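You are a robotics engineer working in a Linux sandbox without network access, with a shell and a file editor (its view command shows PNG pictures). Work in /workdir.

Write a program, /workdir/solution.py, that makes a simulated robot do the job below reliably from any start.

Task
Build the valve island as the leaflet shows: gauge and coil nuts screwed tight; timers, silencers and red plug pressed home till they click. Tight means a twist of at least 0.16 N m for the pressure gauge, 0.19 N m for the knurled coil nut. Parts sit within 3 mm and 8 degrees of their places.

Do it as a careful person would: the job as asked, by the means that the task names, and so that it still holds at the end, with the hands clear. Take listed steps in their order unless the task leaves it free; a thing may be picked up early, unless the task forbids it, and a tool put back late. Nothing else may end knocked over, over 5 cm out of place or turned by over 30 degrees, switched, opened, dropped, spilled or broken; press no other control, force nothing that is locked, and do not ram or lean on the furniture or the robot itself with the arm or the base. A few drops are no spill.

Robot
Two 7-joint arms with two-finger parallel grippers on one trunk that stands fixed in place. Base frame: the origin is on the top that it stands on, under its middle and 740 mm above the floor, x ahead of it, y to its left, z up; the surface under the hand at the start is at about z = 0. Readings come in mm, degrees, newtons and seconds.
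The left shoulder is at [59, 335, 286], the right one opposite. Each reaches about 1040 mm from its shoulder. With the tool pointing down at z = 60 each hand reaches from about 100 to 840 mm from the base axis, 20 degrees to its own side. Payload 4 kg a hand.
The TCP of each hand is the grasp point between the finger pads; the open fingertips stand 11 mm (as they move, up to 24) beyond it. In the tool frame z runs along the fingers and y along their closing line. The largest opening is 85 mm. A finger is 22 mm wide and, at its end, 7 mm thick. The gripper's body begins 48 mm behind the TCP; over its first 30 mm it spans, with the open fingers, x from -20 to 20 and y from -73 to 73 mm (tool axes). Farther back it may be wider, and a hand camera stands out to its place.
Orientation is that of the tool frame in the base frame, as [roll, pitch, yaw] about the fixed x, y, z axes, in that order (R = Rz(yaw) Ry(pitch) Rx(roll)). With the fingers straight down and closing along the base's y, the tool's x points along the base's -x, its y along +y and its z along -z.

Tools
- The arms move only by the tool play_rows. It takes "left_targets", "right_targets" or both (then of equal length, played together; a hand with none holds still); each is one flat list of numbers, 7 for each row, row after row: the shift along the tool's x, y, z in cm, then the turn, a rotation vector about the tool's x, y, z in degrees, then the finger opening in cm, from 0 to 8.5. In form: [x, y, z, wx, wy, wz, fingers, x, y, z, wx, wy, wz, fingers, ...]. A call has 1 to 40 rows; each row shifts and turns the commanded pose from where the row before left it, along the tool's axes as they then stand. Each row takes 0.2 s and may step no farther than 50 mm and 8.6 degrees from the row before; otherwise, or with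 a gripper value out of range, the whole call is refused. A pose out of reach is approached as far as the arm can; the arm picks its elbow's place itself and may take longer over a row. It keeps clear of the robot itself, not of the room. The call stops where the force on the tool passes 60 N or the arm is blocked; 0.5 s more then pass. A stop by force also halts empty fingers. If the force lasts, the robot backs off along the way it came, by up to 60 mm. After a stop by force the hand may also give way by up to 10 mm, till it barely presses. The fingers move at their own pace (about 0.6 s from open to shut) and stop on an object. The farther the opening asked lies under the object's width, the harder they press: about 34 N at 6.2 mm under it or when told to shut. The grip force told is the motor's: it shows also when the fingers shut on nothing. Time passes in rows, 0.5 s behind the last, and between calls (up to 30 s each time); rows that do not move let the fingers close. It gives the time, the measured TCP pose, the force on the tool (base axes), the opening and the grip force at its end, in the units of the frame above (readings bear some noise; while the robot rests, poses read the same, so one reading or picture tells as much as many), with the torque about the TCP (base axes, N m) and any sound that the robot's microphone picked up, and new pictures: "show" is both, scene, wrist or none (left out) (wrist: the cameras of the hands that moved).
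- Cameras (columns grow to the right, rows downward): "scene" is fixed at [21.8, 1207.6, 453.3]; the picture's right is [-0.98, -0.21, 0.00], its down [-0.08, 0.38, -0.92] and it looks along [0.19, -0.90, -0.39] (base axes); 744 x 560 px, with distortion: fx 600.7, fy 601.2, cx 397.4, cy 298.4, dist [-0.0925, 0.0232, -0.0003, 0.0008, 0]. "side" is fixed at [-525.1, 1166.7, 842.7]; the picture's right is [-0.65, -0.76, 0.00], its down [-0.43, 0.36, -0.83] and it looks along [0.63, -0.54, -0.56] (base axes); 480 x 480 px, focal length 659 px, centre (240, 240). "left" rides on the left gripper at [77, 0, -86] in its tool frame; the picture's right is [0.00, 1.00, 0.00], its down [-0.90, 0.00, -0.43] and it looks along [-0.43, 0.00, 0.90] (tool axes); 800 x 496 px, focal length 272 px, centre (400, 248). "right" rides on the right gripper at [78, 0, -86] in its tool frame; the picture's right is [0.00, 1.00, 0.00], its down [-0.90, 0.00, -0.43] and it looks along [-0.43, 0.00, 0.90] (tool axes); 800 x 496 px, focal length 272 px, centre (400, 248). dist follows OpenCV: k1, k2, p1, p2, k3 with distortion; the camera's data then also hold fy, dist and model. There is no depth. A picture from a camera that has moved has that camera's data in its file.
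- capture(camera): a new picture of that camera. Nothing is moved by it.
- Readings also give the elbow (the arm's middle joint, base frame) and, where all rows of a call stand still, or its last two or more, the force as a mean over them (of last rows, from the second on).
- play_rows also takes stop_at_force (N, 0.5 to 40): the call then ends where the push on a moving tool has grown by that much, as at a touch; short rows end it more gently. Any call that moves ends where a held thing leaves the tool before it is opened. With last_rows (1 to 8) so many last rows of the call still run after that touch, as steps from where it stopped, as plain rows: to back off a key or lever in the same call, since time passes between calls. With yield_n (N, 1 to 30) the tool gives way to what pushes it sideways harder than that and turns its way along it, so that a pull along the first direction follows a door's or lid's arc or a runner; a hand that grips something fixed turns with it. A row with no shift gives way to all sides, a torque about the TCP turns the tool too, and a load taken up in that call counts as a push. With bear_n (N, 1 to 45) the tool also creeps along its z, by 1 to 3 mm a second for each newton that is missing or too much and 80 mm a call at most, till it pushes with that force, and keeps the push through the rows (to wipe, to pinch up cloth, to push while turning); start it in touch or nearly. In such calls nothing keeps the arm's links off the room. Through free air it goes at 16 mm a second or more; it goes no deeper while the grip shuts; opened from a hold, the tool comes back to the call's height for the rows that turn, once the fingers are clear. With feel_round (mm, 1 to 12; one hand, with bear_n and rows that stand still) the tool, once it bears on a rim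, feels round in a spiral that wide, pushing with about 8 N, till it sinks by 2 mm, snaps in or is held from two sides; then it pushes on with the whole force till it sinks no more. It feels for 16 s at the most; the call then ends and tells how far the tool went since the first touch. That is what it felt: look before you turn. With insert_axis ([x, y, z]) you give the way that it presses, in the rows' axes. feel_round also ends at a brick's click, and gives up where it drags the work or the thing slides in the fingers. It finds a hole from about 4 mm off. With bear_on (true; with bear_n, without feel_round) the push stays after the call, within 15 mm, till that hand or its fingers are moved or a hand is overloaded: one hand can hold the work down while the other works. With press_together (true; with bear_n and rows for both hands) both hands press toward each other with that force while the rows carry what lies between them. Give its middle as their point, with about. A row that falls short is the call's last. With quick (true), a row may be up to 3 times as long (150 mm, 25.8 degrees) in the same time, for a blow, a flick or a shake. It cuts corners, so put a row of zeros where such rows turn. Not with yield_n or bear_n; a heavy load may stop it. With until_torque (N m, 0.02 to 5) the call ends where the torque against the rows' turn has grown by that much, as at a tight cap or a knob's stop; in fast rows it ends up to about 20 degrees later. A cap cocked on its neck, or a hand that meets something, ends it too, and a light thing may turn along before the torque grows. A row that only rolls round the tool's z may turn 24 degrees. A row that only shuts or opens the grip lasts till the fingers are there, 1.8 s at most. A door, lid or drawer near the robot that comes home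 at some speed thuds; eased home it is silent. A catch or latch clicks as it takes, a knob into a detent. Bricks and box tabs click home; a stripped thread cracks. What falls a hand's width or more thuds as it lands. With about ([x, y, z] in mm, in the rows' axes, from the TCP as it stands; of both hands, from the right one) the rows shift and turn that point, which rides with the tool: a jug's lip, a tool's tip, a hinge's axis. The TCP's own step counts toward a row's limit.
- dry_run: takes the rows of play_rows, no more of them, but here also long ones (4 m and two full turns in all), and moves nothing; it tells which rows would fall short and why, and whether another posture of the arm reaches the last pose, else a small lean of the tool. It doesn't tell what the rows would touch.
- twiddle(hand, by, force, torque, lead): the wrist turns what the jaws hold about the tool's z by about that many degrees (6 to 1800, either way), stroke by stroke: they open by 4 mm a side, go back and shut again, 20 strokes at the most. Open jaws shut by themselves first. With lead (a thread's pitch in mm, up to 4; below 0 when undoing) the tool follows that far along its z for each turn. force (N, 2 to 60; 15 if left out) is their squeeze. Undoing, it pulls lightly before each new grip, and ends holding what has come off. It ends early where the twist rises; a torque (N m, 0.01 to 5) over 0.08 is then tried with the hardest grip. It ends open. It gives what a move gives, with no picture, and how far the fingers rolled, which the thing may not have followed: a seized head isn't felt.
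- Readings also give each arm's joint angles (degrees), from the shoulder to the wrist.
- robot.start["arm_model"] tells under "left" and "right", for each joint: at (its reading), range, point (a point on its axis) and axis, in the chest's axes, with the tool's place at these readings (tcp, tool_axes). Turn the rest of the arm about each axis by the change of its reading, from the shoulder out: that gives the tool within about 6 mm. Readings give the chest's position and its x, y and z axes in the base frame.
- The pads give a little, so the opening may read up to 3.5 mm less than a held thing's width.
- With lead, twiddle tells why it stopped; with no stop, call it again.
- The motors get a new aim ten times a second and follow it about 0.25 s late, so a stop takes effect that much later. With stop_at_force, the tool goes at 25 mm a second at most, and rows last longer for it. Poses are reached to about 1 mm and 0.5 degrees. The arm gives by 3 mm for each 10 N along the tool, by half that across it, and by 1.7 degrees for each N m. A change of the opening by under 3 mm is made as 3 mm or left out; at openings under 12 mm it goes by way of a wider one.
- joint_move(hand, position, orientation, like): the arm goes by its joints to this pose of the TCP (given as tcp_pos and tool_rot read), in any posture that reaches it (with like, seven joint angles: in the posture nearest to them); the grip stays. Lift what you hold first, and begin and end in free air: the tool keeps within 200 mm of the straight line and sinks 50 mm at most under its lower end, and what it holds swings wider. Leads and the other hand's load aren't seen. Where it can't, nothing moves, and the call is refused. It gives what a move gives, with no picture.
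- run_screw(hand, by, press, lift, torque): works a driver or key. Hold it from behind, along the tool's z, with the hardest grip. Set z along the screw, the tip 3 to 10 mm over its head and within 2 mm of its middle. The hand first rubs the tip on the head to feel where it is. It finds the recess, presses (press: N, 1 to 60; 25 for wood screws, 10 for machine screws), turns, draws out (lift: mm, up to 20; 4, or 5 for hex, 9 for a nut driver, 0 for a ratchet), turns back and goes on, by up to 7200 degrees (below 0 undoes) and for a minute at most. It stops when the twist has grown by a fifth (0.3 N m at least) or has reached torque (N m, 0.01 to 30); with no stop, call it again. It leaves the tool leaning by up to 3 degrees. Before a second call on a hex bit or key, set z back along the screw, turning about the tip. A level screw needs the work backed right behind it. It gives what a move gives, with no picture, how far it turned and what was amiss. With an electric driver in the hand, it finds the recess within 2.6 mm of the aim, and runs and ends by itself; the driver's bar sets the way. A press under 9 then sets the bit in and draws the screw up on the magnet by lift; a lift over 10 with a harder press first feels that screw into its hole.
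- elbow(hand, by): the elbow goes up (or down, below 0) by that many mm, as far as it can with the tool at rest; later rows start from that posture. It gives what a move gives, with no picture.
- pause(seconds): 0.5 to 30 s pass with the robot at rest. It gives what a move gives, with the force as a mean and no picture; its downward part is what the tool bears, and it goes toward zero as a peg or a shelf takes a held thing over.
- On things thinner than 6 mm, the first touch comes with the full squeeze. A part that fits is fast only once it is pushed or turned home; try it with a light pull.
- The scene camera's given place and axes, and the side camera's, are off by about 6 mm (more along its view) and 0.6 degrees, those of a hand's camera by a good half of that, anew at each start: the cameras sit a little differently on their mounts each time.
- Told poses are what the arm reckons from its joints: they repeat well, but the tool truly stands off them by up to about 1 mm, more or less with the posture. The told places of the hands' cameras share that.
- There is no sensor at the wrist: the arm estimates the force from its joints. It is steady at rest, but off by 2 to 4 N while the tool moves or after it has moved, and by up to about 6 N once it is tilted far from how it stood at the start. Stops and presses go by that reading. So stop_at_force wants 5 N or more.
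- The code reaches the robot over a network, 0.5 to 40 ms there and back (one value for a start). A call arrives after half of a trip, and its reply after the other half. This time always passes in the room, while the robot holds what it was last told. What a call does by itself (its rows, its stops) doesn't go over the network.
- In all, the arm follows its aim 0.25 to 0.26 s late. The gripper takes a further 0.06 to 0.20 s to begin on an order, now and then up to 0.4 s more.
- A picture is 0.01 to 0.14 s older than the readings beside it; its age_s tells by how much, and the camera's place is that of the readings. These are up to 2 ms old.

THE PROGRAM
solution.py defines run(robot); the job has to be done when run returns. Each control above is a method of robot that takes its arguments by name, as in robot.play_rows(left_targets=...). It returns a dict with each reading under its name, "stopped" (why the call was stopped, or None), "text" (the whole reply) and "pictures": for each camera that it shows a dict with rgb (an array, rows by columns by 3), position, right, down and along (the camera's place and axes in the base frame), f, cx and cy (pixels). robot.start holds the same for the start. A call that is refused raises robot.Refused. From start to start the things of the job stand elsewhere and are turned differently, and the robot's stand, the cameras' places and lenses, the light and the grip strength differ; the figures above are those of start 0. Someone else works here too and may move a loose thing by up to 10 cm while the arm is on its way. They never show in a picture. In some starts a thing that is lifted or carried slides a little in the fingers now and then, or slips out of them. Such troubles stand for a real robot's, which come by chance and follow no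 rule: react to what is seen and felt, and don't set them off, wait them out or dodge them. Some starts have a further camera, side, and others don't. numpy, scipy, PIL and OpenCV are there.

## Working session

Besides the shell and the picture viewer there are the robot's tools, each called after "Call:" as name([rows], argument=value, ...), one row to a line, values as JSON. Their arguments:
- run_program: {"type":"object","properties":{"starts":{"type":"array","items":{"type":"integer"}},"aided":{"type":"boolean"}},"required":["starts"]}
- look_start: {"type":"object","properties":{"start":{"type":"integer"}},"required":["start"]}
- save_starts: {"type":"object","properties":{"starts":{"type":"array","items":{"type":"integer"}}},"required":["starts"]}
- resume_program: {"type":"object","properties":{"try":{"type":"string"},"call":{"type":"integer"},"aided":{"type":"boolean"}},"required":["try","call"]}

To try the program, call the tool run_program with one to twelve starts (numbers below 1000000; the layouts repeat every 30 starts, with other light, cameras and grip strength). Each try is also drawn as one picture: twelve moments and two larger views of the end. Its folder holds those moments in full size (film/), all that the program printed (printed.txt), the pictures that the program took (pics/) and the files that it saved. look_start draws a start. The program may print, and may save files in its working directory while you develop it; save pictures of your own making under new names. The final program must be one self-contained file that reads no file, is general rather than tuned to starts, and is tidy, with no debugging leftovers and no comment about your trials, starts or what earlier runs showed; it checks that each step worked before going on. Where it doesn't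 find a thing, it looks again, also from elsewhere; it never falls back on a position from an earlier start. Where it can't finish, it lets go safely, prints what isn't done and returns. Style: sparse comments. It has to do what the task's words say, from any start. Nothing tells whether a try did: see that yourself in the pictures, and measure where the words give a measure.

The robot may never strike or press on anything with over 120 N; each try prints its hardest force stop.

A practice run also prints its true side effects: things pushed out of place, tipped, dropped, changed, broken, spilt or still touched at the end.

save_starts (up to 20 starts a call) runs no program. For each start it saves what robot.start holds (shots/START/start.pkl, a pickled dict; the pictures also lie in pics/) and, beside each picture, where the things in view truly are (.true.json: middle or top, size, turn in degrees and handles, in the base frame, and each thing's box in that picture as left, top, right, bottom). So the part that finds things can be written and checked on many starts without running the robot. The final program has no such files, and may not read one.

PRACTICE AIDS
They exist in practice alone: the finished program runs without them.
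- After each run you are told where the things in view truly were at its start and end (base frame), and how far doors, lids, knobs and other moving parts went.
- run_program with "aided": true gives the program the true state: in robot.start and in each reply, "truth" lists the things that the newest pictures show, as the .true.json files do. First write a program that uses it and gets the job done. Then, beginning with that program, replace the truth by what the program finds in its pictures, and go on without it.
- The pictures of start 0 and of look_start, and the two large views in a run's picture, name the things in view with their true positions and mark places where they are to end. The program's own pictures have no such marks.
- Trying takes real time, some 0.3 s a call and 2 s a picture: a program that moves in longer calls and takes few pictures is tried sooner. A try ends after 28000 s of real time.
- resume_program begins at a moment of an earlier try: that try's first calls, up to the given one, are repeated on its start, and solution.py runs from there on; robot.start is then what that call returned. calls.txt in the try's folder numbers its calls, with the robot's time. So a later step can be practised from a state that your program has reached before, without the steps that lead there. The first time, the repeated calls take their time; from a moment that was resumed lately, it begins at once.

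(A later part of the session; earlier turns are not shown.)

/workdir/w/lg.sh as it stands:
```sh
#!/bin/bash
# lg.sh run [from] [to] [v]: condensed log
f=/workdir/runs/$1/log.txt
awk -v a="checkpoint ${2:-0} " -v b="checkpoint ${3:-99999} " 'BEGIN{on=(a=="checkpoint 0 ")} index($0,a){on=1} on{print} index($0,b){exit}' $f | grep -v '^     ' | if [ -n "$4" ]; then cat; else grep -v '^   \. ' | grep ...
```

Call:
run_program(starts=[133,373,253,313,403,433,84,85,86,87,88,89], aided=true)

```text
start 133: the program ran to its end; ended at 411 s after 109 calls; force stops 0; side effects: none; picture: runs/042_start133/film.png
truly, at the start (base frame, mm): black solenoid coil middle [393.0, 192.0, 18.0], turned 11.0 degrees; black solenoid coil middle [241.0, -12.0, 18.0], turned -147.0 degrees; black solenoid coil middle [408.0, 390.0, 18.0], turned 28.0 degrees; bronze silencer middle [169.0, 340.0, 8.0], turned -41.0 degrees; bronze silencer middle [138.0, 302.0, 8.0], turned 86.0 degrees; red blanking plug middle [174.0, 94.0, 7.0], turned 175.0 degrees; pressure gauge middle [119.0, 119.0, 19.0], turned -48.0 degrees; knurled coil nut middle [84.0, 200.0, 7.0], turned 93.0 degrees; yellow cycle timer middle [288.0, 112.0, 15.0], turned 63.0 degrees; knurled coil nut middle [398.0, 111.0, 7.0], turned -55.0 degrees; yellow cycle timer middle [395.0, 5.0, 15.0], turned 67.0 degrees; knurled coil nut middle [287.0, 252.0, 7.0], turned 156.0 degrees; yellow cycle timer middle [57.0, 90.0, 15.0], turned -80.0 degrees; leaflet middle [564.0, 215.0, 133.0], turned -90.0 degrees; brass thumb nut middle [342.0, -100.0, 7.0], turned 180.0 degrees; brass anvil middle [281.0, -115.0, 8.0], turned -90.0 degrees
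truly, at the end (base frame, mm): black solenoid coil middle [393.0, 192.0, 18.0], turned 11.0 degrees; black solenoid coil middle [241.0, -12.0, 18.0], turned -147.0 degrees; black solenoid coil middle [408.0, 390.0, 18.0], turned 28.0 degrees; bronze silencer middle [169.0, 340.0, 8.0], turned -41.0 degrees; bronze silencer middle [330.0, 26.0, 8.0], turned 179.0 degrees; red blanking plug middle [174.0, 94.0, 7.0], turned 175.0 degrees; pressure gauge middle [119.0, 119.0, 19.0], turned -48.0 degrees; knurled coil nut middle [84.0, 200.0, 7.0], turned 93.0 degrees; yellow cycle timer middle [288.0, 112.0, 15.0], turned 63.0 degrees; knurled coil nut middle [398.0, 111.0, 7.0], turned -55.0 degrees; yellow cycle timer middle [395.0, 5.0, 15.0], turned 67.0 degrees; knurled coil nut middle [287.0, 252.0, 7.0], turned 156.0 degrees; yellow cycle timer middle [57.0, 90.0, 15.0], turned -80.0 degrees; small green gauge cup middle [342.0, -546.0, 38.0], turned -90.0 degrees; clamp sleeve middle [264.0, -580.0, 30.0], turned -90.0 degrees; leaflet middle [564.0, -390.0, 133.0], turned -90.0 degrees
Trying again: the silencer can't be reached: the fingers met something.
Trying again: the silencer can't be reached: the fingers met something.
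Trying again: the silencer can't be reached: the fingers met something.
Not done: 1 of 1, pressure gauge.
Not done: 3 of 3, coil.
Not done: 3 of 3, coil nut.
Not done: 3 of 3, timer.
Not done: 2 of 2, silencer.
Not done: 1 of 1, red plug.

start 373: the program ran to its end; ended at 219 s after 66 calls; force stops 0; side effects: none; picture: runs/042_start373/film.png
truly, at the start (base frame, mm): black solenoid coil middle [393.0, 192.0, 18.0], turned 11.0 degrees; black solenoid coil middle [241.0, -12.0, 18.0], turned -147.0 degrees; black solenoid coil middle [408.0, 390.0, 18.0], turned 28.0 degrees; bronze silencer middle [169.0, 340.0, 8.0], turned -41.0 degrees; bronze silencer middle [138.0, 302.0, 8.0], turned 86.0 degrees; red blanking plug middle [174.0, 94.0, 7.0], turned 175.0 degrees; pressure gauge middle [119.0, 119.0, 19.0], turned -48.0 degrees; knurled coil nut middle [84.0, 200.0, 7.0], turned 93.0 degrees; yellow cycle timer middle [288.0, 112.0, 15.0], turned 63.0 degrees; knurled coil nut middle [398.0, 111.0, 7.0], turned -55.0 degrees; yellow cycle timer middle [395.0, 5.0, 15.0], turned 67.0 degrees; knurled coil nut middle [287.0, 252.0, 7.0], turned 156.0 degrees; yellow cycle timer middle [57.0, 90.0, 15.0], turned -80.0 degrees; brass thumb nut middle [342.0, -100.0, 7.0], turned 180.0 degrees; leaflet middle [564.0, 215.0, 133.0], turned -90.0 degrees; brass anvil middle [281.0, -115.0, 8.0], turned -90.0 degrees
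truly, at the end (base frame, mm): black solenoid coil middle [393.0, 192.0, 18.0], turned 11.0 degrees; black solenoid coil middle [241.0, -12.0, 18.0], turned -147.0 degrees; black solenoid coil middle [408.0, 390.0, 18.0], turned 28.0 degrees; bronze silencer middle [169.0, 340.0, 8.0], turned -41.0 degrees; bronze silencer middle [331.0, 26.0, 8.0], turned 180.0 degrees; red blanking plug middle [174.0, 94.0, 7.0], turned 175.0 degrees; pressure gauge middle [119.0, 119.0, 19.0], turned -48.0 degrees; knurled coil nut middle [84.0, 200.0, 7.0], turned 93.0 degrees; yellow cycle timer middle [288.0, 112.0, 15.0], turned 63.0 degrees; knurled coil nut middle [398.0, 111.0, 7.0], turned -55.0 degrees; yellow cycle timer middle [395.0, 5.0, 15.0], turned 67.0 degrees; knurled coil nut middle [287.0, 252.0, 7.0], turned 156.0 degrees; yellow cycle timer middle [57.0, 90.0, 15.0], turned -80.0 degrees; small green gauge cup middle [342.0, -546.0, 38.0], turned -90.0 degrees; clamp sleeve middle [264.0, -580.0, 30.0], turned -90.0 degrees; leaflet middle [564.0, -390.0, 133.0], turned -90.0 degrees
Trying again: the silencer isn't between the fingers.
Not done: 1 of 1, pressure gauge.
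Not done: 3 of 3, coil.
Not done: 3 of 3, coil nut.
Not done: 3 of 3, timer.
Not done: 2 of 2, silencer.
Not done: 1 of 1, red plug.

start 253: the program ran to its end; ended at 300 s after 93 calls; force stops 0; side effects: none; picture: runs/042_start253/film.png
truly, at the start (base frame, mm): black solenoid coil middle [393.0, 192.0, 18.0], turned 11.0 degrees; black solenoid coil middle [241.0, -12.0, 18.0], turned -147.0 degrees; black solenoid coil middle [408.0, 390.0, 18.0], turned 28.0 degrees; bronze silencer middle [169.0, 340.0, 8.0], turned -41.0 degrees; bronze silencer middle [138.0, 302.0, 8.0], turned 86.0 degrees; red blanking plug middle [174.0, 94.0, 7.0], turned 175.0 degrees; pressure gauge middle [119.0, 119.0, 19.0], turned -48.0 degrees; knurled coil nut middle [84.0, 200.0, 7.0], turned 93.0 degrees; yellow cycle timer middle [288.0, 112.0, 15.0], turned 63.0 degrees; knurled coil nut middle [398.0, 111.0, 7.0], turned -55.0 degrees; yellow cycle timer middle [395.0, 5.0, 15.0], turned 67.0 degrees; knurled coil nut middle [287.0, 252.0, 7.0], turned 156.0 degrees; yellow cycle timer middle [57.0, 90.0, 15.0], turned -80.0 degrees; brass thumb nut middle [342.0, -100.0, 7.0], turned 180.0 degrees; brass anvil middle [281.0, -115.0, 8.0], turned -90.0 degrees; datum ball middle [342.0, -162.0, 22.0], turned 180.0 degrees
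truly, at the end (base frame, mm): black solenoid coil middle [393.0, 192.0, 18.0], turned 11.0 degrees; black solenoid coil middle [241.0, -12.0, 18.0], turned -147.0 degrees; black solenoid coil middle [408.0, 390.0, 18.0], turned 28.0 degrees; bronze silencer middle [169.0, 340.0, 8.0], turned -41.0 degrees; bronze silencer middle [381.0, 19.0, 8.0], turned 84.0 degrees; red blanking plug middle [174.0, 94.0, 7.0], turned 175.0 degrees; pressure gauge middle [119.0, 119.0, 19.0], turned -48.0 degrees; knurled coil nut middle [84.0, 200.0, 7.0], turned 93.0 degrees; yellow cycle timer middle [288.0, 112.0, 15.0], turned 63.0 degrees; knurled coil nut middle [398.0, 111.0, 7.0], turned -55.0 degrees; yellow cycle timer middle [413.0, -6.0, 15.0], turned 36.0 degrees; knurled coil nut middle [287.0, 252.0, 7.0], turned 156.0 degrees; yellow cycle timer middle [57.0, 90.0, 15.0], turned -80.0 degrees; small green gauge cup middle [342.0, -546.0, 38.0], turned -90.0 degrees; clamp sleeve middle [264.0, -580.0, 30.0], turned -90.0 degrees; leaflet middle [564.0, -390.0, 133.0], turned -90.0 degrees
Trying again: the silencer can't be reached: the fingers met something.
Trying again: the silencer can't be reached: the fingers met something.
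Trying again: the silencer slipped in the fingers.
Not done: 1 of 1, pressure gauge.
Not done: 3 of 3, coil.
Not done: 3 of 3, coil nut.
Not done: 3 of 3, timer.
Not done: 2 of 2, silencer.
Not done: 1 of 1, red plug.

start 313: the program ran to its end; ended at 282 s after 83 calls; force stops 0; side effects: none; picture: runs/042_start313/film.png
truly, at the start (base frame, mm): black solenoid coil middle [393.0, 192.0, 18.0], turned 11.0 degrees; black solenoid coil middle [241.0, -12.0, 18.0], turned -147.0 degrees; black solenoid coil middle [408.0, 390.0, 18.0], turned 28.0 degrees; bronze silencer middle [169.0, 340.0, 8.0], turned -41.0 degrees; bronze silencer middle [138.0, 302.0, 8.0], turned 86.0 degrees; red blanking plug middle [174.0, 94.0, 7.0], turned 175.0 degrees; pressure gauge middle [119.0, 119.0, 19.0], turned -48.0 degrees; knurled coil nut middle [84.0, 200.0, 7.0], turned 93.0 degrees; yellow cycle timer middle [288.0, 112.0, 15.0], turned 63.0 degrees; knurled coil nut middle [398.0, 111.0, 7.0], turned -55.0 degrees; yellow cycle timer middle [395.0, 5.0, 15.0], turned 67.0 degrees; knurled coil nut middle [287.0, 252.0, 7.0], turned 156.0 degrees; yellow cycle timer middle [57.0, 90.0, 15.0], turned -80.0 degrees; brass thumb nut middle [342.0, -100.0, 7.0], turned 180.0 degrees; leaflet middle [564.0, 215.0, 133.0], turned -90.0 degrees; brass anvil middle [281.0, -115.0, 8.0], turned -90.0 degrees
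truly, at the end (base frame, mm): black solenoid coil middle [393.0, 192.0, 18.0], turned 11.0 degrees; black solenoid coil middle [241.0, -12.0, 18.0], turned -147.0 degrees; black solenoid coil middle [408.0, 390.0, 18.0], turned 28.0 degrees; bronze silencer middle [169.0, 340.0, 8.0], turned -41.0 degrees; bronze silencer middle [285.0, 50.0, 8.0], turned 88.0 degrees; red blanking plug middle [174.0, 94.0, 7.0], turned 175.0 degrees; pressure gauge middle [119.0, 119.0, 19.0], turned -48.0 degrees; knurled coil nut middle [84.0, 200.0, 7.0], turned 93.0 degrees; yellow cycle timer middle [288.0, 112.0, 15.0], turned 63.0 degrees; knurled coil nut middle [398.0, 111.0, 7.0], turned -55.0 degrees; yellow cycle timer middle [395.0, 5.0, 15.0], turned 67.0 degrees; knurled coil nut middle [287.0, 252.0, 7.0], turned 156.0 degrees; yellow cycle timer middle [57.0, 90.0, 15.0], turned -80.0 degrees; small green gauge cup middle [342.0, -546.0, 38.0], turned -90.0 degrees; clamp sleeve middle [264.0, -580.0, 30.0], turned -90.0 degrees; leaflet middle [564.0, -390.0, 133.0], turned -90.0 degrees
Trying again: the silencer can't be reached: the fingers met something.
Not done: 1 of 1, pressure gauge.
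Not done: 3 of 3, coil.
Not done: 3 of 3, coil nut.
Not done: 3 of 3, timer.
Not done: 2 of 2, silencer.
Not done: 1 of 1, red plug.

start 403: the program ran to its end; ended at 167 s after 49 calls; force stops 0; side effects: none; picture: runs/042_start403/film.png
truly, at the start (base frame, mm): black solenoid coil middle [393.0, 192.0, 18.0], turned 11.0 degrees; black solenoid coil middle [241.0, -12.0, 18.0], turned -147.0 degrees; black solenoid coil middle [408.0, 390.0, 18.0], turned 28.0 degrees; bronze silencer middle [169.0, 340.0, 8.0], turned -41.0 degrees; bronze silencer middle [138.0, 302.0, 8.0], turned 86.0 degrees; red blanking plug middle [174.0, 94.0, 7.0], turned 175.0 degrees; pressure gauge middle [119.0, 119.0, 19.0], turned -48.0 degrees; knurled coil nut middle [84.0, 200.0, 7.0], turned 93.0 degrees; yellow cycle timer middle [288.0, 112.0, 15.0], turned 63.0 degrees; knurled coil nut middle [398.0, 111.0, 7.0], turned -55.0 degrees; yellow cycle timer middle [395.0, 5.0, 15.0], turned 67.0 degrees; knurled coil nut middle [287.0, 252.0, 7.0], turned 156.0 degrees; yellow cycle timer middle [57.0, 90.0, 15.0], turned -80.0 degrees; leaflet middle [564.0, 215.0, 133.0], turned -90.0 degrees; brass thumb nut middle [342.0, -100.0, 7.0], turned 180.0 degrees; brass anvil middle [281.0, -115.0, 8.0], turned -90.0 degrees
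truly, at the end (base frame, mm): black solenoid coil middle [393.0, 192.0, 18.0], turned 11.0 degrees; black solenoid coil middle [241.0, -12.0, 18.0], turned -147.0 degrees; black solenoid coil middle [408.0, 390.0, 18.0], turned 28.0 degrees; bronze silencer middle [169.0, 340.0, 8.0], turned -41.0 degrees; bronze silencer middle [310.0, -1.0, 8.0], turned 178.0 degrees; red blanking plug middle [174.0, 94.0, 7.0], turned 175.0 degrees; pressure gauge middle [119.0, 119.0, 19.0], turned -48.0 degrees; knurled coil nut middle [84.0, 200.0, 7.0], turned 93.0 degrees; yellow cycle timer middle [288.0, 112.0, 15.0], turned 63.0 degrees; knurled coil nut middle [398.0, 111.0, 7.0], turned -55.0 degrees; yellow cycle timer middle [395.0, 5.0, 15.0], turned 67.0 degrees; knurled coil nut middle [287.0, 252.0, 7.0], turned 156.0 degrees; yellow cycle timer middle [57.0, 90.0, 15.0], turned -80.0 degrees; small green gauge cup middle [342.0, -546.0, 38.0], turned -90.0 degrees; clamp sleeve middle [264.0, -580.0, 30.0], turned -90.0 degrees; leaflet middle [564.0, -390.0, 133.0], turned -90.0 degrees
Not done: 1 of 1, pressure gauge.
Not done: 3 of 3, coil.
Not done: 3 of 3, coil nut.
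Not done: 3 of 3, timer.
Not done: 2 of 2, silencer.
Not done: 1 of 1, red plug.

start 433: the program ran to its end; ended at 218 s after 55 calls; force stops 0; side effects: none; picture: runs/042_start433/film.png
truly, at the start (base frame, mm): black solenoid coil middle [393.0, 192.0, 18.0], turned 11.0 degrees; black solenoid coil middle [241.0, -12.0, 18.0], turned -147.0 degrees; black solenoid coil middle [408.0, 390.0, 18.0], turned 28.0 degrees; bronze silencer middle [169.0, 340.0, 8.0], turned -41.0 degrees; bronze silencer middle [138.0, 302.0, 8.0], turned 86.0 degrees; red blanking plug middle [174.0, 94.0, 7.0], turned 175.0 degrees; pressure gauge middle [119.0, 119.0, 19.0], turned -48.0 degrees; knurled coil nut middle [84.0, 200.0, 7.0], turned 93.0 degrees; yellow cycle timer middle [288.0, 112.0, 15.0], turned 63.0 degrees; knurled coil nut middle [398.0, 111.0, 7.0], turned -55.0 degrees; yellow cycle timer middle [395.0, 5.0, 15.0], turned 67.0 degrees; knurled coil nut middle [287.0, 252.0, 7.0], turned 156.0 degrees; yellow cycle timer middle [57.0, 90.0, 15.0], turned -80.0 degrees; brass thumb nut middle [342.0, -100.0, 7.0], turned 180.0 degrees; leaflet middle [564.0, 215.0, 133.0], turned -90.0 degrees; brass anvil middle [281.0, -115.0, 8.0], turned -90.0 degrees
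truly, at the end (base frame, mm): black solenoid coil middle [393.0, 192.0, 18.0], turned 11.0 degrees; black solenoid coil middle [241.0, -12.0, 18.0], turned -147.0 degrees; black solenoid coil middle [408.0, 390.0, 18.0], turned 28.0 degrees; bronze silencer middle [169.0, 340.0, 8.0], turned -41.0 degrees; bronze silencer middle [310.0, 29.0, 25.0], turned 68.0 degrees; red blanking plug middle [174.0, 94.0, 7.0], turned 175.0 degrees; pressure gauge middle [119.0, 119.0, 19.0], turned -48.0 degrees; knurled coil nut middle [84.0, 200.0, 7.0], turned 93.0 degrees; yellow cycle timer middle [288.0, 112.0, 15.0], turned 63.0 degrees; knurled coil nut middle [398.0, 111.0, 7.0], turned -55.0 degrees; yellow cycle timer middle [395.0, 5.0, 15.0], turned 67.0 degrees; knurled coil nut middle [287.0, 252.0, 7.0], turned 156.0 degrees; yellow cycle timer middle [57.0, 90.0, 15.0], turned -80.0 degrees; small green gauge cup middle [342.0, -546.0, 38.0], turned -90.0 degrees; clamp sleeve middle [264.0, -580.0, 30.0], turned -90.0 degrees; leaflet middle [564.0, -390.0, 133.0], turned -90.0 degrees
Trying again: the silencer slipped in the fingers.
Not done: 1 of 1, pressure gauge.
Not done: 3 of 3, coil.
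Not done: 3 of 3, coil nut.
Not done: 3 of 3, timer.
Not done: 2 of 2, silencer.
Not done: 1 of 1, red plug.

start 84: the program ran to its end; ended at 883 s after 387 calls; force stops 0; side effects: none; picture: runs/042_start84/film.png
truly, at the start (base frame, mm): black solenoid coil middle [403.0, 498.0, 18.0], turned 7.0 degrees; black solenoid coil middle [356.0, 582.0, 18.0], turned -86.0 degrees; black solenoid coil middle [316.0, 424.0, 18.0], turned -117.0 degrees; bronze silencer middle [124.0, 641.0, 8.0], turned -120.0 degrees; bronze silencer middle [449.0, 691.0, 8.0], turned 57.0 degrees; red blanking plug middle [108.0, 491.0, 7.0], turned 88.0 degrees; pressure gauge middle [265.0, 690.0, 19.0], turned 90.0 degrees; knurled coil nut middle [133.0, 545.0, 7.0], turned 107.0 degrees; yellow cycle timer middle [173.0, 695.0, 15.0], turned -88.0 degrees; knurled coil nut middle [336.0, 487.0, 7.0], turned 151.0 degrees; yellow cycle timer middle [254.0, 360.0, 15.0], turned 159.0 degrees; knurled coil nut middle [170.0, 390.0, 7.0], turned -170.0 degrees; yellow cycle timer middle [453.0, 348.0, 15.0], turned 132.0 degrees; large red gauge cup middle [392.0, 116.0, 38.0], turned -90.0 degrees; grey console deck middle [393.0, -40.0, 5.0], turned -90.0 degrees; brass anvil middle [331.0, 165.0, 8.0], turned -90.0 degrees
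truly, at the end (base frame, mm): black solenoid coil middle [286.0, 509.0, 50.0], turned -91.0 degrees; black solenoid coil middle [287.0, 621.0, 50.0], turned -90.0 degrees; black solenoid coil middle [286.0, 565.0, 50.0], turned -91.0 degrees; bronze silencer middle [217.0, 492.0, 46.0], turned -60.0 degrees; bronze silencer middle [217.0, 638.0, 46.0], turned -176.0 degrees; red blanking plug middle [217.0, 595.0, 37.0], turned -170.0 degrees; pressure gauge middle [217.0, 545.0, 45.0], turned 91.0 degrees; knurled coil nut middle [302.0, 565.0, 75.0], turned 95.0 degrees; yellow cycle timer middle [271.0, 621.0, 67.0], turned -90.0 degrees; knurled coil nut middle [302.0, 509.0, 75.0], turned -173.0 degrees; yellow cycle timer middle [270.0, 509.0, 67.0], turned 90.0 degrees; knurled coil nut middle [302.0, 621.0, 75.0], turned -105.0 degrees; yellow cycle timer middle [271.0, 565.0, 67.0], turned 89.0 degrees; leaflet middle [453.0, -725.0, 133.0], turned -90.0 degrees; clamp sleeve middle [314.0, -285.0, 30.0], turned -90.0 degrees

start 85: the program ran to its end; ended at 1058 s after 472 calls; force stops 0; side effects: none; picture: runs/042_start85/film.png
truly, at the start (base frame, mm): black solenoid coil middle [446.0, 289.0, 18.0], turned -27.0 degrees; black solenoid coil middle [436.0, 150.0, 18.0], turned -14.0 degrees; black solenoid coil middle [377.0, 38.0, 18.0], turned -71.0 degrees; bronze silencer middle [313.0, 307.0, 8.0], turned -16.0 degrees; bronze silencer middle [129.0, 264.0, 8.0], turned 111.0 degrees; red blanking plug middle [387.0, 227.0, 7.0], turned -16.0 degrees; pressure gauge middle [451.0, 367.0, 19.0], turned -156.0 degrees; knurled coil nut middle [184.0, 257.0, 7.0], turned -18.0 degrees; yellow cycle timer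 middle [365.0, 122.0, 15.0], turned -175.0 degrees; knurled coil nut middle [129.0, -25.0, 7.0], turned -169.0 degrees; yellow cycle timer middle [155.0, 195.0, 15.0], turned -49.0 degrees; knurled coil nut middle [88.0, 92.0, 7.0], turned -85.0 degrees; yellow cycle timer middle [245.0, -17.0, 15.0], turned -65.0 degrees; leaflet middle [614.0, 165.0, 133.0], turned -90.0 degrees; brass thumb nut middle [392.0, -150.0, 7.0], turned 180.0 degrees; brass anvil middle [331.0, -165.0, 8.0], turned -90.0 degrees
truly, at the end (base frame, mm): black solenoid coil middle [286.0, 164.0, 50.0], turned -90.0 degrees; black solenoid coil middle [286.0, 221.0, 50.0], turned -90.0 degrees; black solenoid coil middle [286.0, 109.0, 50.0], turned -91.0 degrees; bronze silencer middle [217.0, 92.0, 46.0], turned 172.0 degrees; bronze silencer middle [217.0, 238.0, 46.0], turned -135.0 degrees; red blanking plug middle [217.0, 195.0, 37.0], turned -170.0 degrees; pressure gauge middle [217.0, 145.0, 45.0], turned 99.0 degrees; knurled coil nut middle [302.0, 221.0, 75.0], turned -60.0 degrees; yellow cycle timer middle [270.0, 221.0, 67.0], turned -91.0 degrees; knurled coil nut middle [302.0, 109.0, 75.0], turned -60.0 degrees; yellow cycle timer middle [270.0, 109.0, 67.0], turned -90.0 degrees; knurled coil nut middle [302.0, 165.0, 75.0], turned -111.0 degrees; yellow cycle timer middle [270.0, 165.0, 67.0], turned -90.0 degrees; small green gauge cup middle [392.0, -596.0, 38.0], turned -90.0 degrees; clamp sleeve middle [314.0, -630.0, 30.0], turned -90.0 degrees; grey console deck middle [393.0, -440.0, 5.0], turned -90.0 degrees
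Trying again: the red plug isn't between the fingers.

start 86: the program ran to its end; ended at 975 s after 440 calls; force stops 0; side effects: none; picture: runs/042_start86/film.png
truly, at the start (base frame, mm): black solenoid coil middle [463.0, 753.0, 18.0], turned -111.0 degrees; black solenoid coil middle [363.0, 609.0, 18.0], turned -142.0 degrees; black solenoid coil middle [104.0, 485.0, 18.0], turned -8.0 degrees; bronze silencer middle [445.0, 669.0, 8.0], turned 36.0 degrees; bronze silencer middle [214.0, 678.0, 8.0], turned 172.0 degrees; red blanking plug middle [477.0, 478.0, 7.0], turned -139.0 degrees; pressure gauge middle [159.0, 687.0, 19.0], turned -53.0 degrees; knurled coil nut middle [361.0, 397.0, 7.0], turned -17.0 degrees; yellow cycle timer middle [39.0, 457.0, 15.0], turned 96.0 degrees; knurled coil nut middle [344.0, 343.0, 7.0], turned -111.0 degrees; yellow cycle timer middle [443.0, 592.0, 15.0], turned -23.0 degrees; knurled coil nut middle [409.0, 380.0, 7.0], turned 17.0 degrees; yellow cycle timer middle [287.0, 361.0, 15.0], turned 135.0 degrees; large red gauge cup middle [392.0, 116.0, 38.0], turned -90.0 degrees; brass anvil middle [331.0, 165.0, 8.0], turned -90.0 degrees; datum ball middle [392.0, 188.0, 22.0], turned 180.0 degrees
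truly, at the end (base frame, mm): black solenoid coil middle [286.0, 509.0, 50.0], turned -90.0 degrees; black solenoid coil middle [287.0, 621.0, 50.0], turned -89.0 degrees; black solenoid coil middle [286.0, 565.0, 50.0], turned -91.0 degrees; bronze silencer middle [217.0, 638.0, 46.0], turned 148.0 degrees; bronze silencer middle [217.0, 492.0, 46.0], turned -79.0 degrees; red blanking plug middle [217.0, 595.0, 37.0], turned -169.0 degrees; pressure gauge middle [217.0, 545.0, 45.0], turned -113.0 degrees; knurled coil nut middle [302.0, 565.0, 75.0], turned -87.0 degrees; yellow cycle timer middle [270.0, 565.0, 67.0], turned 90.0 degrees; knurled coil nut middle [302.0, 621.0, 75.0], turned -121.0 degrees; yellow cycle timer middle [270.0, 509.0, 67.0], turned -90.0 degrees; knurled coil nut middle [302.0, 509.0, 75.0], turned 84.0 degrees; yellow cycle timer middle [271.0, 620.0, 67.0], turned -90.0 degrees; leaflet middle [453.0, -725.0, 133.0], turned -90.0 degrees; clamp sleeve middle [314.0, -285.0, 30.0], turned -90.0 degrees

start 87: the program ran to its end; ended at 984 s after 455 calls; force stops 0; side effects: none; picture: runs/042_start87/film.png
truly, at the start (base frame, mm): black solenoid coil middle [299.0, 658.0, 18.0], turned 54.0 degrees; black solenoid coil middle [96.0, 445.0, 18.0], turned 43.0 degrees; black solenoid coil middle [-39.0, 397.0, 18.0], turned -46.0 degrees; bronze silencer middle [309.0, 554.0, 8.0], turned 36.0 degrees; bronze silencer middle [28.0, 736.0, 8.0], turned -71.0 degrees; red blanking plug middle [117.0, 776.0, 7.0], turned -15.0 degrees; pressure gauge middle [41.0, 600.0, 19.0], turned -92.0 degrees; knurled coil nut middle [187.0, 354.0, 7.0], turned -109.0 degrees; yellow cycle timer middle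 [350.0, 466.0, 15.0], turned -180.0 degrees; knurled coil nut middle [260.0, 349.0, 7.0], turned -52.0 degrees; yellow cycle timer middle [319.0, 342.0, 15.0], turned -35.0 degrees; knurled coil nut middle [191.0, 288.0, 7.0], turned 148.0 degrees; yellow cycle timer middle [369.0, 636.0, 15.0], turned 95.0 degrees; leaflet middle [514.0, 565.0, 133.0], turned -90.0 degrees; leaflet middle [514.0, -40.0, 133.0], turned -90.0 degrees; large red gauge cup middle [292.0, 116.0, 38.0], turned -90.0 degrees
truly, at the end (base frame, mm): black solenoid coil middle [187.0, 621.0, 50.0], turned -90.0 degrees; black solenoid coil middle [186.0, 509.0, 50.0], turned -89.0 degrees; black solenoid coil middle [186.0, 565.0, 50.0], turned -90.0 degrees; bronze silencer middle [117.0, 492.0, 46.0], turned 146.0 degrees; bronze silencer middle [117.0, 638.0, 46.0], turned 165.0 degrees; red blanking plug middle [117.0, 595.0, 37.0], turned 157.0 degrees; pressure gauge middle [117.0, 545.0, 45.0], turned -48.0 degrees; knurled coil nut middle [202.0, 565.0, 75.0], turned -91.0 degrees; yellow cycle timer middle [170.0, 565.0, 67.0], turned 90.0 degrees; knurled coil nut middle [202.0, 621.0, 75.0], turned -18.0 degrees; yellow cycle timer middle [170.0, 508.0, 67.0], turned -89.0 degrees; knurled coil nut middle [202.0, 509.0, 75.0], turned -130.0 degrees; yellow cycle timer middle [171.0, 621.0, 67.0], turned 90.0 degrees; leaflet middle [353.0, -725.0, 133.0], turned -90.0 degrees
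Trying again: the red plug isn't between the fingers.

start 88: the program ran to its end; ended at 108 s after 31 calls; force stops 0; side effects: none; picture: runs/042_start88/film.png
truly, at the start (base frame, mm): black solenoid coil middle [114.0, 235.0, 18.0], turned -48.0 degrees; black solenoid coil middle [349.0, 262.0, 18.0], turned 165.0 degrees; black solenoid coil middle [360.0, 443.0, 18.0], turned 108.0 degrees; bronze silencer middle [287.0, 458.0, 8.0], turned -74.0 degrees; bronze silencer middle [241.0, 435.0, 8.0], turned -22.0 degrees; red blanking plug middle [423.0, 245.0, 7.0], turned 12.0 degrees; pressure gauge middle [301.0, 341.0, 20.0], turned 1.0 degrees; knurled coil nut middle [97.0, 63.0, 7.0], turned 14.0 degrees; yellow cycle timer middle [357.0, 114.0, 15.0], turned -169.0 degrees; knurled coil nut middle [136.0, 110.0, 7.0], turned 76.0 degrees; yellow cycle timer middle [416.0, 109.0, 15.0], turned -4.0 degrees; knurled coil nut middle [338.0, 178.0, 7.0], turned -46.0 degrees; yellow cycle timer middle [214.0, 13.0, 15.0], turned -5.0 degrees; leaflet middle [559.0, 231.0, 133.0], turned -89.0 degrees; brass thumb nut middle [342.0, -100.0, 7.0], turned 180.0 degrees; brass anvil middle [281.0, -115.0, 8.0], turned -90.0 degrees
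truly, at the end (base frame, mm): black solenoid coil middle [114.0, 235.0, 18.0], turned -48.0 degrees; black solenoid coil middle [349.0, 262.0, 18.0], turned 165.0 degrees; black solenoid coil middle [360.0, 443.0, 18.0], turned 108.0 degrees; bronze silencer middle [287.0, 458.0, 8.0], turned -74.0 degrees; bronze silencer middle [241.0, 435.0, 8.0], turned -22.0 degrees; red blanking plug middle [423.0, 245.0, 7.0], turned 12.0 degrees; pressure gauge middle [301.0, 341.0, 20.0], turned 1.0 degrees; knurled coil nut middle [97.0, 63.0, 7.0], turned 14.0 degrees; yellow cycle timer middle [357.0, 114.0, 15.0], turned -169.0 degrees; knurled coil nut middle [136.0, 110.0, 7.0], turned 76.0 degrees; yellow cycle timer middle [416.0, 109.0, 15.0], turned -4.0 degrees; knurled coil nut middle [338.0, 178.0, 7.0], turned -46.0 degrees; yellow cycle timer middle [214.0, 13.0, 15.0], turned -5.0 degrees; small green gauge cup middle [342.0, -546.0, 38.0], turned -90.0 degrees; clamp sleeve middle [264.0, -580.0, 30.0], turned -90.0 degrees; leaflet middle [564.0, -390.0, 133.0], turned -90.0 degrees
Not done: 1 of 1, pressure gauge.
Not done: 3 of 3, coil.
Not done: 3 of 3, coil nut.
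Not done: 3 of 3, timer.
Not done: 2 of 2, silencer.
Not done: 1 of 1, red plug.

start 89: the program ran to its end; ended at 885 s after 394 calls; force stops 0; side effects: none; picture: runs/042_start89/film.png
truly, at the start (base frame, mm): black solenoid coil middle [123.0, 583.0, 18.0], turned -125.0 degrees; black solenoid coil middle [440.0, 632.0, 18.0], turned 81.0 degrees; black solenoid coil middle [385.0, 307.0, 18.0], turned 99.0 degrees; bronze silencer middle [418.0, 732.0, 8.0], turned 86.0 degrees; bronze silencer middle [132.0, 441.0, 8.0], turned -63.0 degrees; red blanking plug middle [73.0, 676.0, 7.0], turned -90.0 degrees; pressure gauge middle [479.0, 550.0, 19.0], turned -177.0 degrees; knurled coil nut middle [192.0, 446.0, 7.0], turned 148.0 degrees; yellow cycle timer middle [67.0, 455.0, 15.0], turned 97.0 degrees; knurled coil nut middle [366.0, 460.0, 7.0], turned -39.0 degrees; yellow cycle timer middle [404.0, 514.0, 15.0], turned 132.0 degrees; knurled coil nut middle [281.0, 364.0, 7.0], turned 58.0 degrees; yellow cycle timer middle [352.0, 383.0, 15.0], turned 24.0 degrees; large red gauge cup middle [392.0, 116.0, 38.0], turned -90.0 degrees; grey console deck middle [393.0, -40.0, 5.0], turned -90.0 degrees; blue riser middle [270.0, 160.0, 32.0], turned -90.0 degrees
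truly, at the end (base frame, mm): black solenoid coil middle [286.0, 565.0, 50.0], turned -90.0 degrees; black solenoid coil middle [286.0, 621.0, 50.0], turned -90.0 degrees; black solenoid coil middle [286.0, 509.0, 50.0], turned -90.0 degrees; bronze silencer middle [217.0, 492.0, 46.0], turned -46.0 degrees; bronze silencer middle [217.0, 638.0, 46.0], turned -175.0 degrees; red blanking plug middle [217.0, 595.0, 37.0], turned 163.0 degrees; pressure gauge middle [217.0, 545.0, 45.0], turned 153.0 degrees; knurled coil nut middle [302.0, 621.0, 75.0], turned 103.0 degrees; yellow cycle timer middle [270.0, 621.0, 67.0], turned 90.0 degrees; knurled coil nut middle [302.0, 565.0, 75.0], turned 50.0 degrees; yellow cycle timer middle [270.0, 565.0, 67.0], turned 90.0 degrees; knurled coil nut middle [302.0, 509.0, 75.0], turned 14.0 degrees; yellow cycle timer middle [270.0, 509.0, 67.0], turned 90.0 degrees; leaflet middle [453.0, -725.0, 133.0], turned -90.0 degrees; clamp sleeve middle [314.0, -285.0, 30.0], turned -90.0 degrees
```

```bash
cd /workdir && W=230 bash w/lg.sh 042_start133 | grep -v -e '^found' -e 'guesses' -e 'rests' | head -70
```

```text
== checkpoint 0 fitted 0 cpu 0
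manifold 5 0.10
manifold 9 0.58
calibrated <[210.0, 215.2, -0.2] z[-0.0, 0.0, 1.0] x[1.0, 0.0, 0.0]> 0.04 [1.45,0.24,-0.04] [0.29,-0.3,-0.16] 0.45 [156.2,146.93,134.19]
== checkpoint 25 fitted 0 cpu 12
hemmed pressure gauge [119.25,119.48,18.29] 1.86 1.86
hemmed coil nut [287.04,252.19,7.01] 5.71 5.71
hemmed timer [287.44,112.22,15.16] 0.96 0.96
hemmed silencer [168.91,339.4,7.8] 19.53 20.89
hemmed red plug [173.6,93.72,6.5] 5.92 5.92
hemmed silencer [137.19,300.88,7.8] 33.18 1004.53
pick right silencer [137.19,300.88,7.8] cost 98.02 <[140.2, 300.4, 26.5] z[-0.36, 0.11, -0.93] x[0.88, -0.28, -0.37]> [72.0,61.0,64.0,26.0,58.0,75.0] None 50 5
local base [-0.27,0.65,0.15] 0.59
local base [0.21,-0.89,-0.83] 0.45
confirm silencer [0.11,1.38,-0.02] 0.17 0.50 BLIND
trouble 
!! Trying again: the silencer can't be reached: the fingers met something.
== checkpoint 46 fitted 0 cpu 102
hemmed pressure gauge [119.25,119.48,18.29] 1.86 1.86
hemmed coil nut [287.04,252.19,7.01] 5.71 5.71
hemmed timer [287.44,112.22,15.16] 0.96 0.96
hemmed silencer [168.91,339.4,7.8] 16.83 18.02
hemmed red plug [173.6,93.72,6.5] 5.92 5.92
hemmed silencer [129.87,301.83,7.8] 84.37 1004.53
pick right silencer [129.87,301.83,7.8] cost 149.19 <[136.7, 300.0, 26.5] z[-0.47, 0.16, -0.87] x[0.82, -0.28, -0.5]> [69.0,62.0,65.0,35.0,60.0,67.0] None 50 5
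local base [0.29,-0.16,0.17] 0.65
local base [0.11,0.16,0.84] 0.40
confirm silencer [0.18,-0.07,0.01] 0.32 0.45 BLIND
trouble 
!! Trying again: the silencer can't be reached: the fingers met something.
== checkpoint 65 fitted 0 cpu 160
hemmed pressure gauge [119.25,119.48,18.29] 1.86 1.86
hemmed coil nut [287.04,252.19,7.01] 5.71 5.71
hemmed timer [287.44,112.22,15.16] 0.96 0.96
hemmed silencer [168.91,339.4,7.8] 16.86 18.02
hemmed red plug [173.6,93.72,6.5] 5.92 5.92
hemmed silencer [130.19,302.2,7.8] 133.92 1004.53
pick right silencer [130.19,302.2,7.8] cost 198.20 <[134.7, 301.5, 30.5] z[-0.49, 0.1, -0.87] x[0.85, -0.17, -0.5]> [69.0,64.0,59.0,33.0,66.0,65.0] None 49 5
local base [-0.05,-0.37,-0.54] 0.65
local base [-0.57,-0.05,0.34] 0.12
confirm silencer [-0.11,-0.76,0.02] 0.42 0.46 BLIND
trouble 
!! Trying again: the silencer can't be reached: the fingers met something.
== checkpoint 78 fitted 0 cpu 201
hemmed pressure gauge [119.09,119.91,18.28] 1.95 1.95
hemmed coil nut [286.21,252.25,7.02] 5.88 5.89
hemmed timer [287.02,112.34,15.17] 0.96 0.96
hemmed silencer [169.22,338.74,7.8] 15.07 15.79
hemmed silencer [129.88,301.83,7.8] 192.93 1004.53
pick right silencer [129.88,301.83,7.8] cost 291.64 <[138.1, 300.4, 26.6] z[-0.37, 0.07, -0.93] x[0.91, -0.19, -0.37]> [72.0,62.0,61.0,25.0,62.0,71.0] None 49 5
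confirm silencer [0.71,-0.27,0.03] 0.08 0.50 
pick right silencer [130.59,301.57,7.8] cost 288.23 <[137.5, 300.4, 26.6] z[-0.37, 0.07, -0.93] x[0.91, -0.18, -0.37]> [73.0,62.0,61.0,25.0,62.0,71.0] None 49 5
confirm silencer [-0.9,0.05,0.09] 0.16 0.49 
put False <[335.1, 0.9, 7.8] z[0.0, 1.0, 0.0] x[-0.0, -0.0, 1.0]> cost 58.90 <[335.9, 24.8, 28.2] z[-0.12, 0.05, -0.99] x[0.99, -0.11, -0.12]> [47.0,43.0,103.0,11.0,37.0,45.0]
   truth in hand [-0.79,0.28,-0.02] 179.00 91
in hand [0.14,0.53,-0.05] [-0.14,0.46,0.56] [19.63,18.61,19.32,14.69,15.13,12.22] 
== checkpoint 108 fitted 0 cpu 280
hemmed pressure gauge [119.09,119.91,18.28] 1.95 1.95
hemmed coil nut [286.21,252.25,7.02] 5.88 5.89
hemmed timer [287.02,112.34,15.17] 0.96 0.96
hemmed silencer [169.22,338.74,7.8] 14.40 15.20
hemmed red plug [173.15,94.44,6.5] 5.92 5.92
!! Not done: 1 of 1, pressure gauge.
!! Not done: 3 of 3, coil.
!! Not done: 3 of 3, coil nut.
!! Not done: 3 of 3, timer.
!! Not done: 2 of 2, silencer.
!! Not done: 1 of 1, red plug.
```

```bash
cd /workdir && for r in 85 87; do grep -v '^     ' runs/042_start$r/log.txt | grep -B16 -A14 "isn't between" | cut -c1-230; echo; done
```

```text
   . 415 t976 r n5 [310.9,24.6,55.9] e [0.6,-0.1,0.5] 0.1 F [1.8,-3.7,-0.8] Tz 0.01 w 13.90 q [58,37,6,108,-6,35,-139]
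   . 416 t976 r n1 [310.9,24.5,55.8] e [0.6,-0.2,0.4] 0.1 F [1.7,-3.7,-0.8] Tz 0.02 w 19.50 q [58,37,6,108,-6,35,-139]
   . 417 t977 r n2 [310.7,23.9,110.8] e [0.4,-0.8,0.4] 0.1 F [-0.7,-1.6,-1.8] Tz 0.06 w 19.50 q [59,31,7,106,-5,44,-140]
== checkpoint 417 fitted 12 cpu 110
pick right red plug [310.77,27.98,15.33] cost 6.29 <[314.1, 26.0, 45.3] z[-0.07, 0.23, -0.97] x[-0.25, -0.95, -0.21]> [46.0,36.0,116.0,31.0,24.0,122.0] None 13.40 10
   . 418 t978 r n3 [314.2,26.7,100.2] e [0.1,0.7,-0.1] 0.2 F [-0.6,-0.6,-1.8] Tz 0.00 w 23.60 q [46,30,-1,113,-22,32,-132]
view 54 <[314.2, 26.7, 100.2] z[-0.07, 0.23, -0.97] x[-0.25, -0.95, -0.2]> [-0.04,-0.07,0.05] [0.91,-0.3,-0.55]
  rests 0:0.32 0:0.28 1:0.17
confirm red plug [-1.22,-0.19,-0.0] 1.93 0.32 
   . 420 t979 r n1 [312.8,26.3,86.8] e [0.1,0.6,-0.5] 0.3 F [0.3,-0.1,-1.2] Tz 0.08 w 23.60 q [46,31,-1,115,-24,29,-132]
   . 421 t981 r n6 [313.0,25.8,59.5] e [0.3,0.1,0.2] 0.3 F [-1.0,-1.0,-0.7] Tz 0.00 w 23.60 q [44,34,-2,116,-25,25,-130]
   . 422 t982 r n2 [312.9,25.8,50.2] e [0.2,0.1,-0.1] 0.3 F [0.1,-0.6,-0.6] Tz -0.02 w 23.60 q [44,36,-3,116,-26,23,-129]
   . 423 t983 r n1 [312.5,25.3,45.8] e [-0.2,-0.4,0.5] 0.3 F [-0.1,-1.0,-0.9] Tz 0.11 w 23.60 q [44,36,-4,116,-26,22,-129]
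   . 424 t984 r n1 [312.5,25.3,45.7] e [-0.2,-0.4,0.4] 0.3 F [0.0,-1.0,-1.2] Tz 0.12 w 0.00 q [44,36,-4,116,-26,22,-129]
   . 425 t985 r n1 [312.4,25.3,45.7] e [-0.3,-0.4,0.4] 0.3 F [0.0,-1.1,-1.0] Tz 0.12 w 22.90 q [44,36,-4,116,-26,22,-129]
trouble 
!! Trying again: the red plug isn't between the fingers.
   . 426 t986 r n2 [312.7,25.7,100.7] e [-0.0,-0.0,0.4] 0.2 F [-0.9,-1.3,-1.6] Tz -0.06 w 22.90 q [46,29,-1,114,-22,31,-134]
== checkpoint 426 fitted 12 cpu 110
   . 427 t988 r n6 [285.2,0.5,140.2] e [0.5,-0.6,0.6] 0.2 F [-1.5,0.2,-1.8] Tz -0.02 w 22.90 q [34,24,-14,115,-14,38,-96]
view 55 <[285.2, 0.5, 140.2] z[-0.13, 0.22, -0.97] x[0.48, -0.84, -0.26]> [0.03,-0.04,-0.0] [1.75,-0.06,-0.51]
   . 429 t992 r n15 [207.3,174.5,119.3] e [-0.6,1.4,0.2] 0.3 F [-2.6,-0.8,-2.0] Tz -0.08 w 22.90 q [74,35,-12,101,38,39,-83]
view 56 <[207.3, 174.5, 119.3] z[0.29, 0.17, -0.94] x[0.82, 0.47, 0.34]> [0.05,-0.06,0.07] [0.83,1.19,-0.38]
   . 431 t994 r n5 [255.5,21.7,136.6] e [0.7,-0.9,-0.4] 0.1 F [-1.4,-1.9,-1.0] Tz 0.05 w 22.90 q [28,34,-49,108,32,52,-32]
view 57 <[255.5, 21.7, 136.6] z[-0.0, 0.0, -1.0] x[0.5, 0.87, -0.0]> [0.06,-0.06,0.05] [0.67,1.96,-0.61]
found red plug [311.22,34.47,6.5] <[311.6, 50.3, 6.5] z[-0.02, -1.0, 0.0] x[0.0, -0.0, 1.0]> 0.52
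pick right red plug [311.22,34.47,6.5] cost 55.63 <[310.9, 21.8, 27.3] z[-0.0, 0.0, -1.0] x[0.02, 1.0, -0.0]> [55.0,40.0,109.0,0.0,31.0,-34.0] None 13.40 10
   . 433 t999 r n4 [311.1,22.1,82.0] e [0.2,0.3,-0.3] 0.4 F [-0.5,0.3,-2.1] Tz 0.03 w 22.90 q [23,45,-50,106,44,51,-6]
view 58 <[311.1, 22.1, 82.0] z[-0.0, 0.0, -1.0] x[0.03, 1.0, 0.0]> [0.1,0.05,0.05] [-0.22,1.1,-0.13]
  rests 0:0.52 0:0.52 1:0.14
confirm red plug [0.42,0.77,0.02] 0.47 0.52 

let go at -3.39 True
   . 401 t895 l n1 [96.0,492.0,61.0] e [-0.1,0.1,-0.1] 0.2 F [2.1,0.7,2.6] Tz -0.35 w 21.20 q [-124,61,28,136,-50,70,29]
   . 402 t896 l n2 [96.3,491.7,116.0] e [0.2,-0.2,-0.1] 0.3 F [3.2,1.2,0.7] Tz -0.38 w 21.20 q [-122,50,33,138,-44,75,22]
== checkpoint 402 fitted 12 cpu 71
pick left red plug [116.95,774.37,6.5] cost 99.14 <[116.8, 783.5, 27.6] z[-0.0, -0.14, -0.99] x[0.03, 0.99, -0.14]> [83.0,46.0,95.0,-1.0,47.0,-4.0] None 33 5
   . 403 t904 l n18 [115.3,784.0,83.8] e [-1.5,0.5,1.2] 0.2 F [0.5,-1.1,0.1] Tz -0.01 w 38.40 q [-70,42,23,94,-18,57,11]
view 48 <[115.3, 784.0, 83.8] z[-0.0, -0.14, -0.99] x[0.03, 0.99, -0.14]> [-0.03,0.19,0.04] [0.59,-0.88,0.08]
  rests 0:0.53 0:0.52 1:0.13
confirm red plug [-0.04,0.95,0.03] 1.71 0.53 
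   . 405 t905 l n1 [114.8,785.4,70.4] e [-1.6,0.9,0.8] 0.1 F [0.3,1.2,1.0] Tz -0.05 w 38.40 q [-70,43,22,94,-19,55,10]
   . 406 t906 l n6 [116.3,784.2,41.8] e [-0.1,-0.3,0.2] 0.1 F [0.6,1.9,1.5] Tz -0.09 w 38.40 q [-70,46,22,95,-20,51,11]
   . 407 t907 l n2 [116.3,784.5,32.1] e [-0.1,0.0,-0.5] 0.1 F [1.8,1.4,1.8] Tz 0.00 w 38.00 q [-71,47,21,95,-21,50,11]
   . 408 t908 l n1 [117.1,784.1,27.7] e [0.7,-0.4,0.1] 0.1 F [1.8,1.3,1.2] Tz -0.03 w 38.00 q [-71,47,21,96,-21,50,11]
   . 409 t909 l n1 [116.8,785.8,31.2] e [0.4,1.3,3.6] 0.3 F [0.4,0.2,5.7] Tz -0.14 w 21.60 q [-71,47,21,95,-21,50,11]
   . 410 t910 l n1 [116.6,785.7,31.4] e [0.2,1.2,3.8] 0.2 F [1.3,0.5,-0.3] Tz -0.14 w 38.00 q [-71,47,21,95,-21,50,11]
trouble 
!! Trying again: the red plug isn't between the fingers.
   . 411 t911 l n2 [116.8,784.5,83.4] e [0.4,0.0,0.8] 0.3 F [1.9,0.8,-0.7] Tz -0.08 w 38.00 q [-70,41,23,94,-18,56,10]
== checkpoint 411 fitted 12 cpu 75
   . 412 t914 l n2 [114.6,754.0,135.6] e [-0.2,-0.6,0.0] 0.3 F [1.0,1.0,-0.4] Tz -0.13 w 38.00 q [-65,29,25,105,-16,49,8]
view 49 <[114.6, 754.0, 135.6] z[0.0, -0.0, -1.0] x[-0.01, 1.0, -0.0]> [0.04,0.21,-0.04] [0.42,-0.64,0.12]
   . 414 t915 l n4 [119.9,735.5,135.2] e [-0.0,-0.1,0.0] 0.2 F [-0.8,1.3,0.4] Tz 0.02 w 38.00 q [-58,28,34,109,-21,49,-18]
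view 50 <[119.9, 735.5, 135.2] z[0.0, -0.0, -1.0] x[-0.5, 0.87, -0.0]> [0.02,0.13,0.03] [0.7,-0.35,0.36]
   . 416 t919 l n16 [34.9,606.2,115.8] e [-0.0,1.0,-0.1] 0.3 F [0.0,2.2,0.7] Tz -0.13 w 38.00 q [-120,21,-5,129,-25,41,136]
view 51 <[34.9, 606.2, 115.8] z[0.34, -0.0, -0.94] x[0.94, -0.0, 0.34]> [0.19,0.16,0.04] [-0.08,-0.79,0.68]
found red plug [118.4,778.73,6.5] <[133.1, 772.7, 6.5] z[-0.93, 0.38, -0.0] x[-0.0, -0.0, 1.0]> 0.52
pick left red plug [118.4,778.73,6.5] cost 91.66 <[118.5, 782.6, 26.3] z[0.0, 0.0, -1.0] x[0.14, 0.99, 0.0]> [83.0,42.0,104.0,0.0,34.0,1.0] None 33 5
   . 418 t927 l n11 [119.0,782.9,80.4] e [0.5,0.3,-0.9] 0.5 F [1.3,-0.7,-0.5] Tz -0.05 w 38.00 q [-65,38,27,103,-23,45,22]
view 52 <[119.0, 782.9, 80.4] z[-0.0, -0.0, -1.0] x[0.14, 0.99, -0.0]> [0.09,0.13,-0.03] [0.62,-0.84,0.11]
  rests 0:0.60 0:0.60 1:0.10
confirm red plug [0.3,-0.09,0.08] 1.05 0.60 
```

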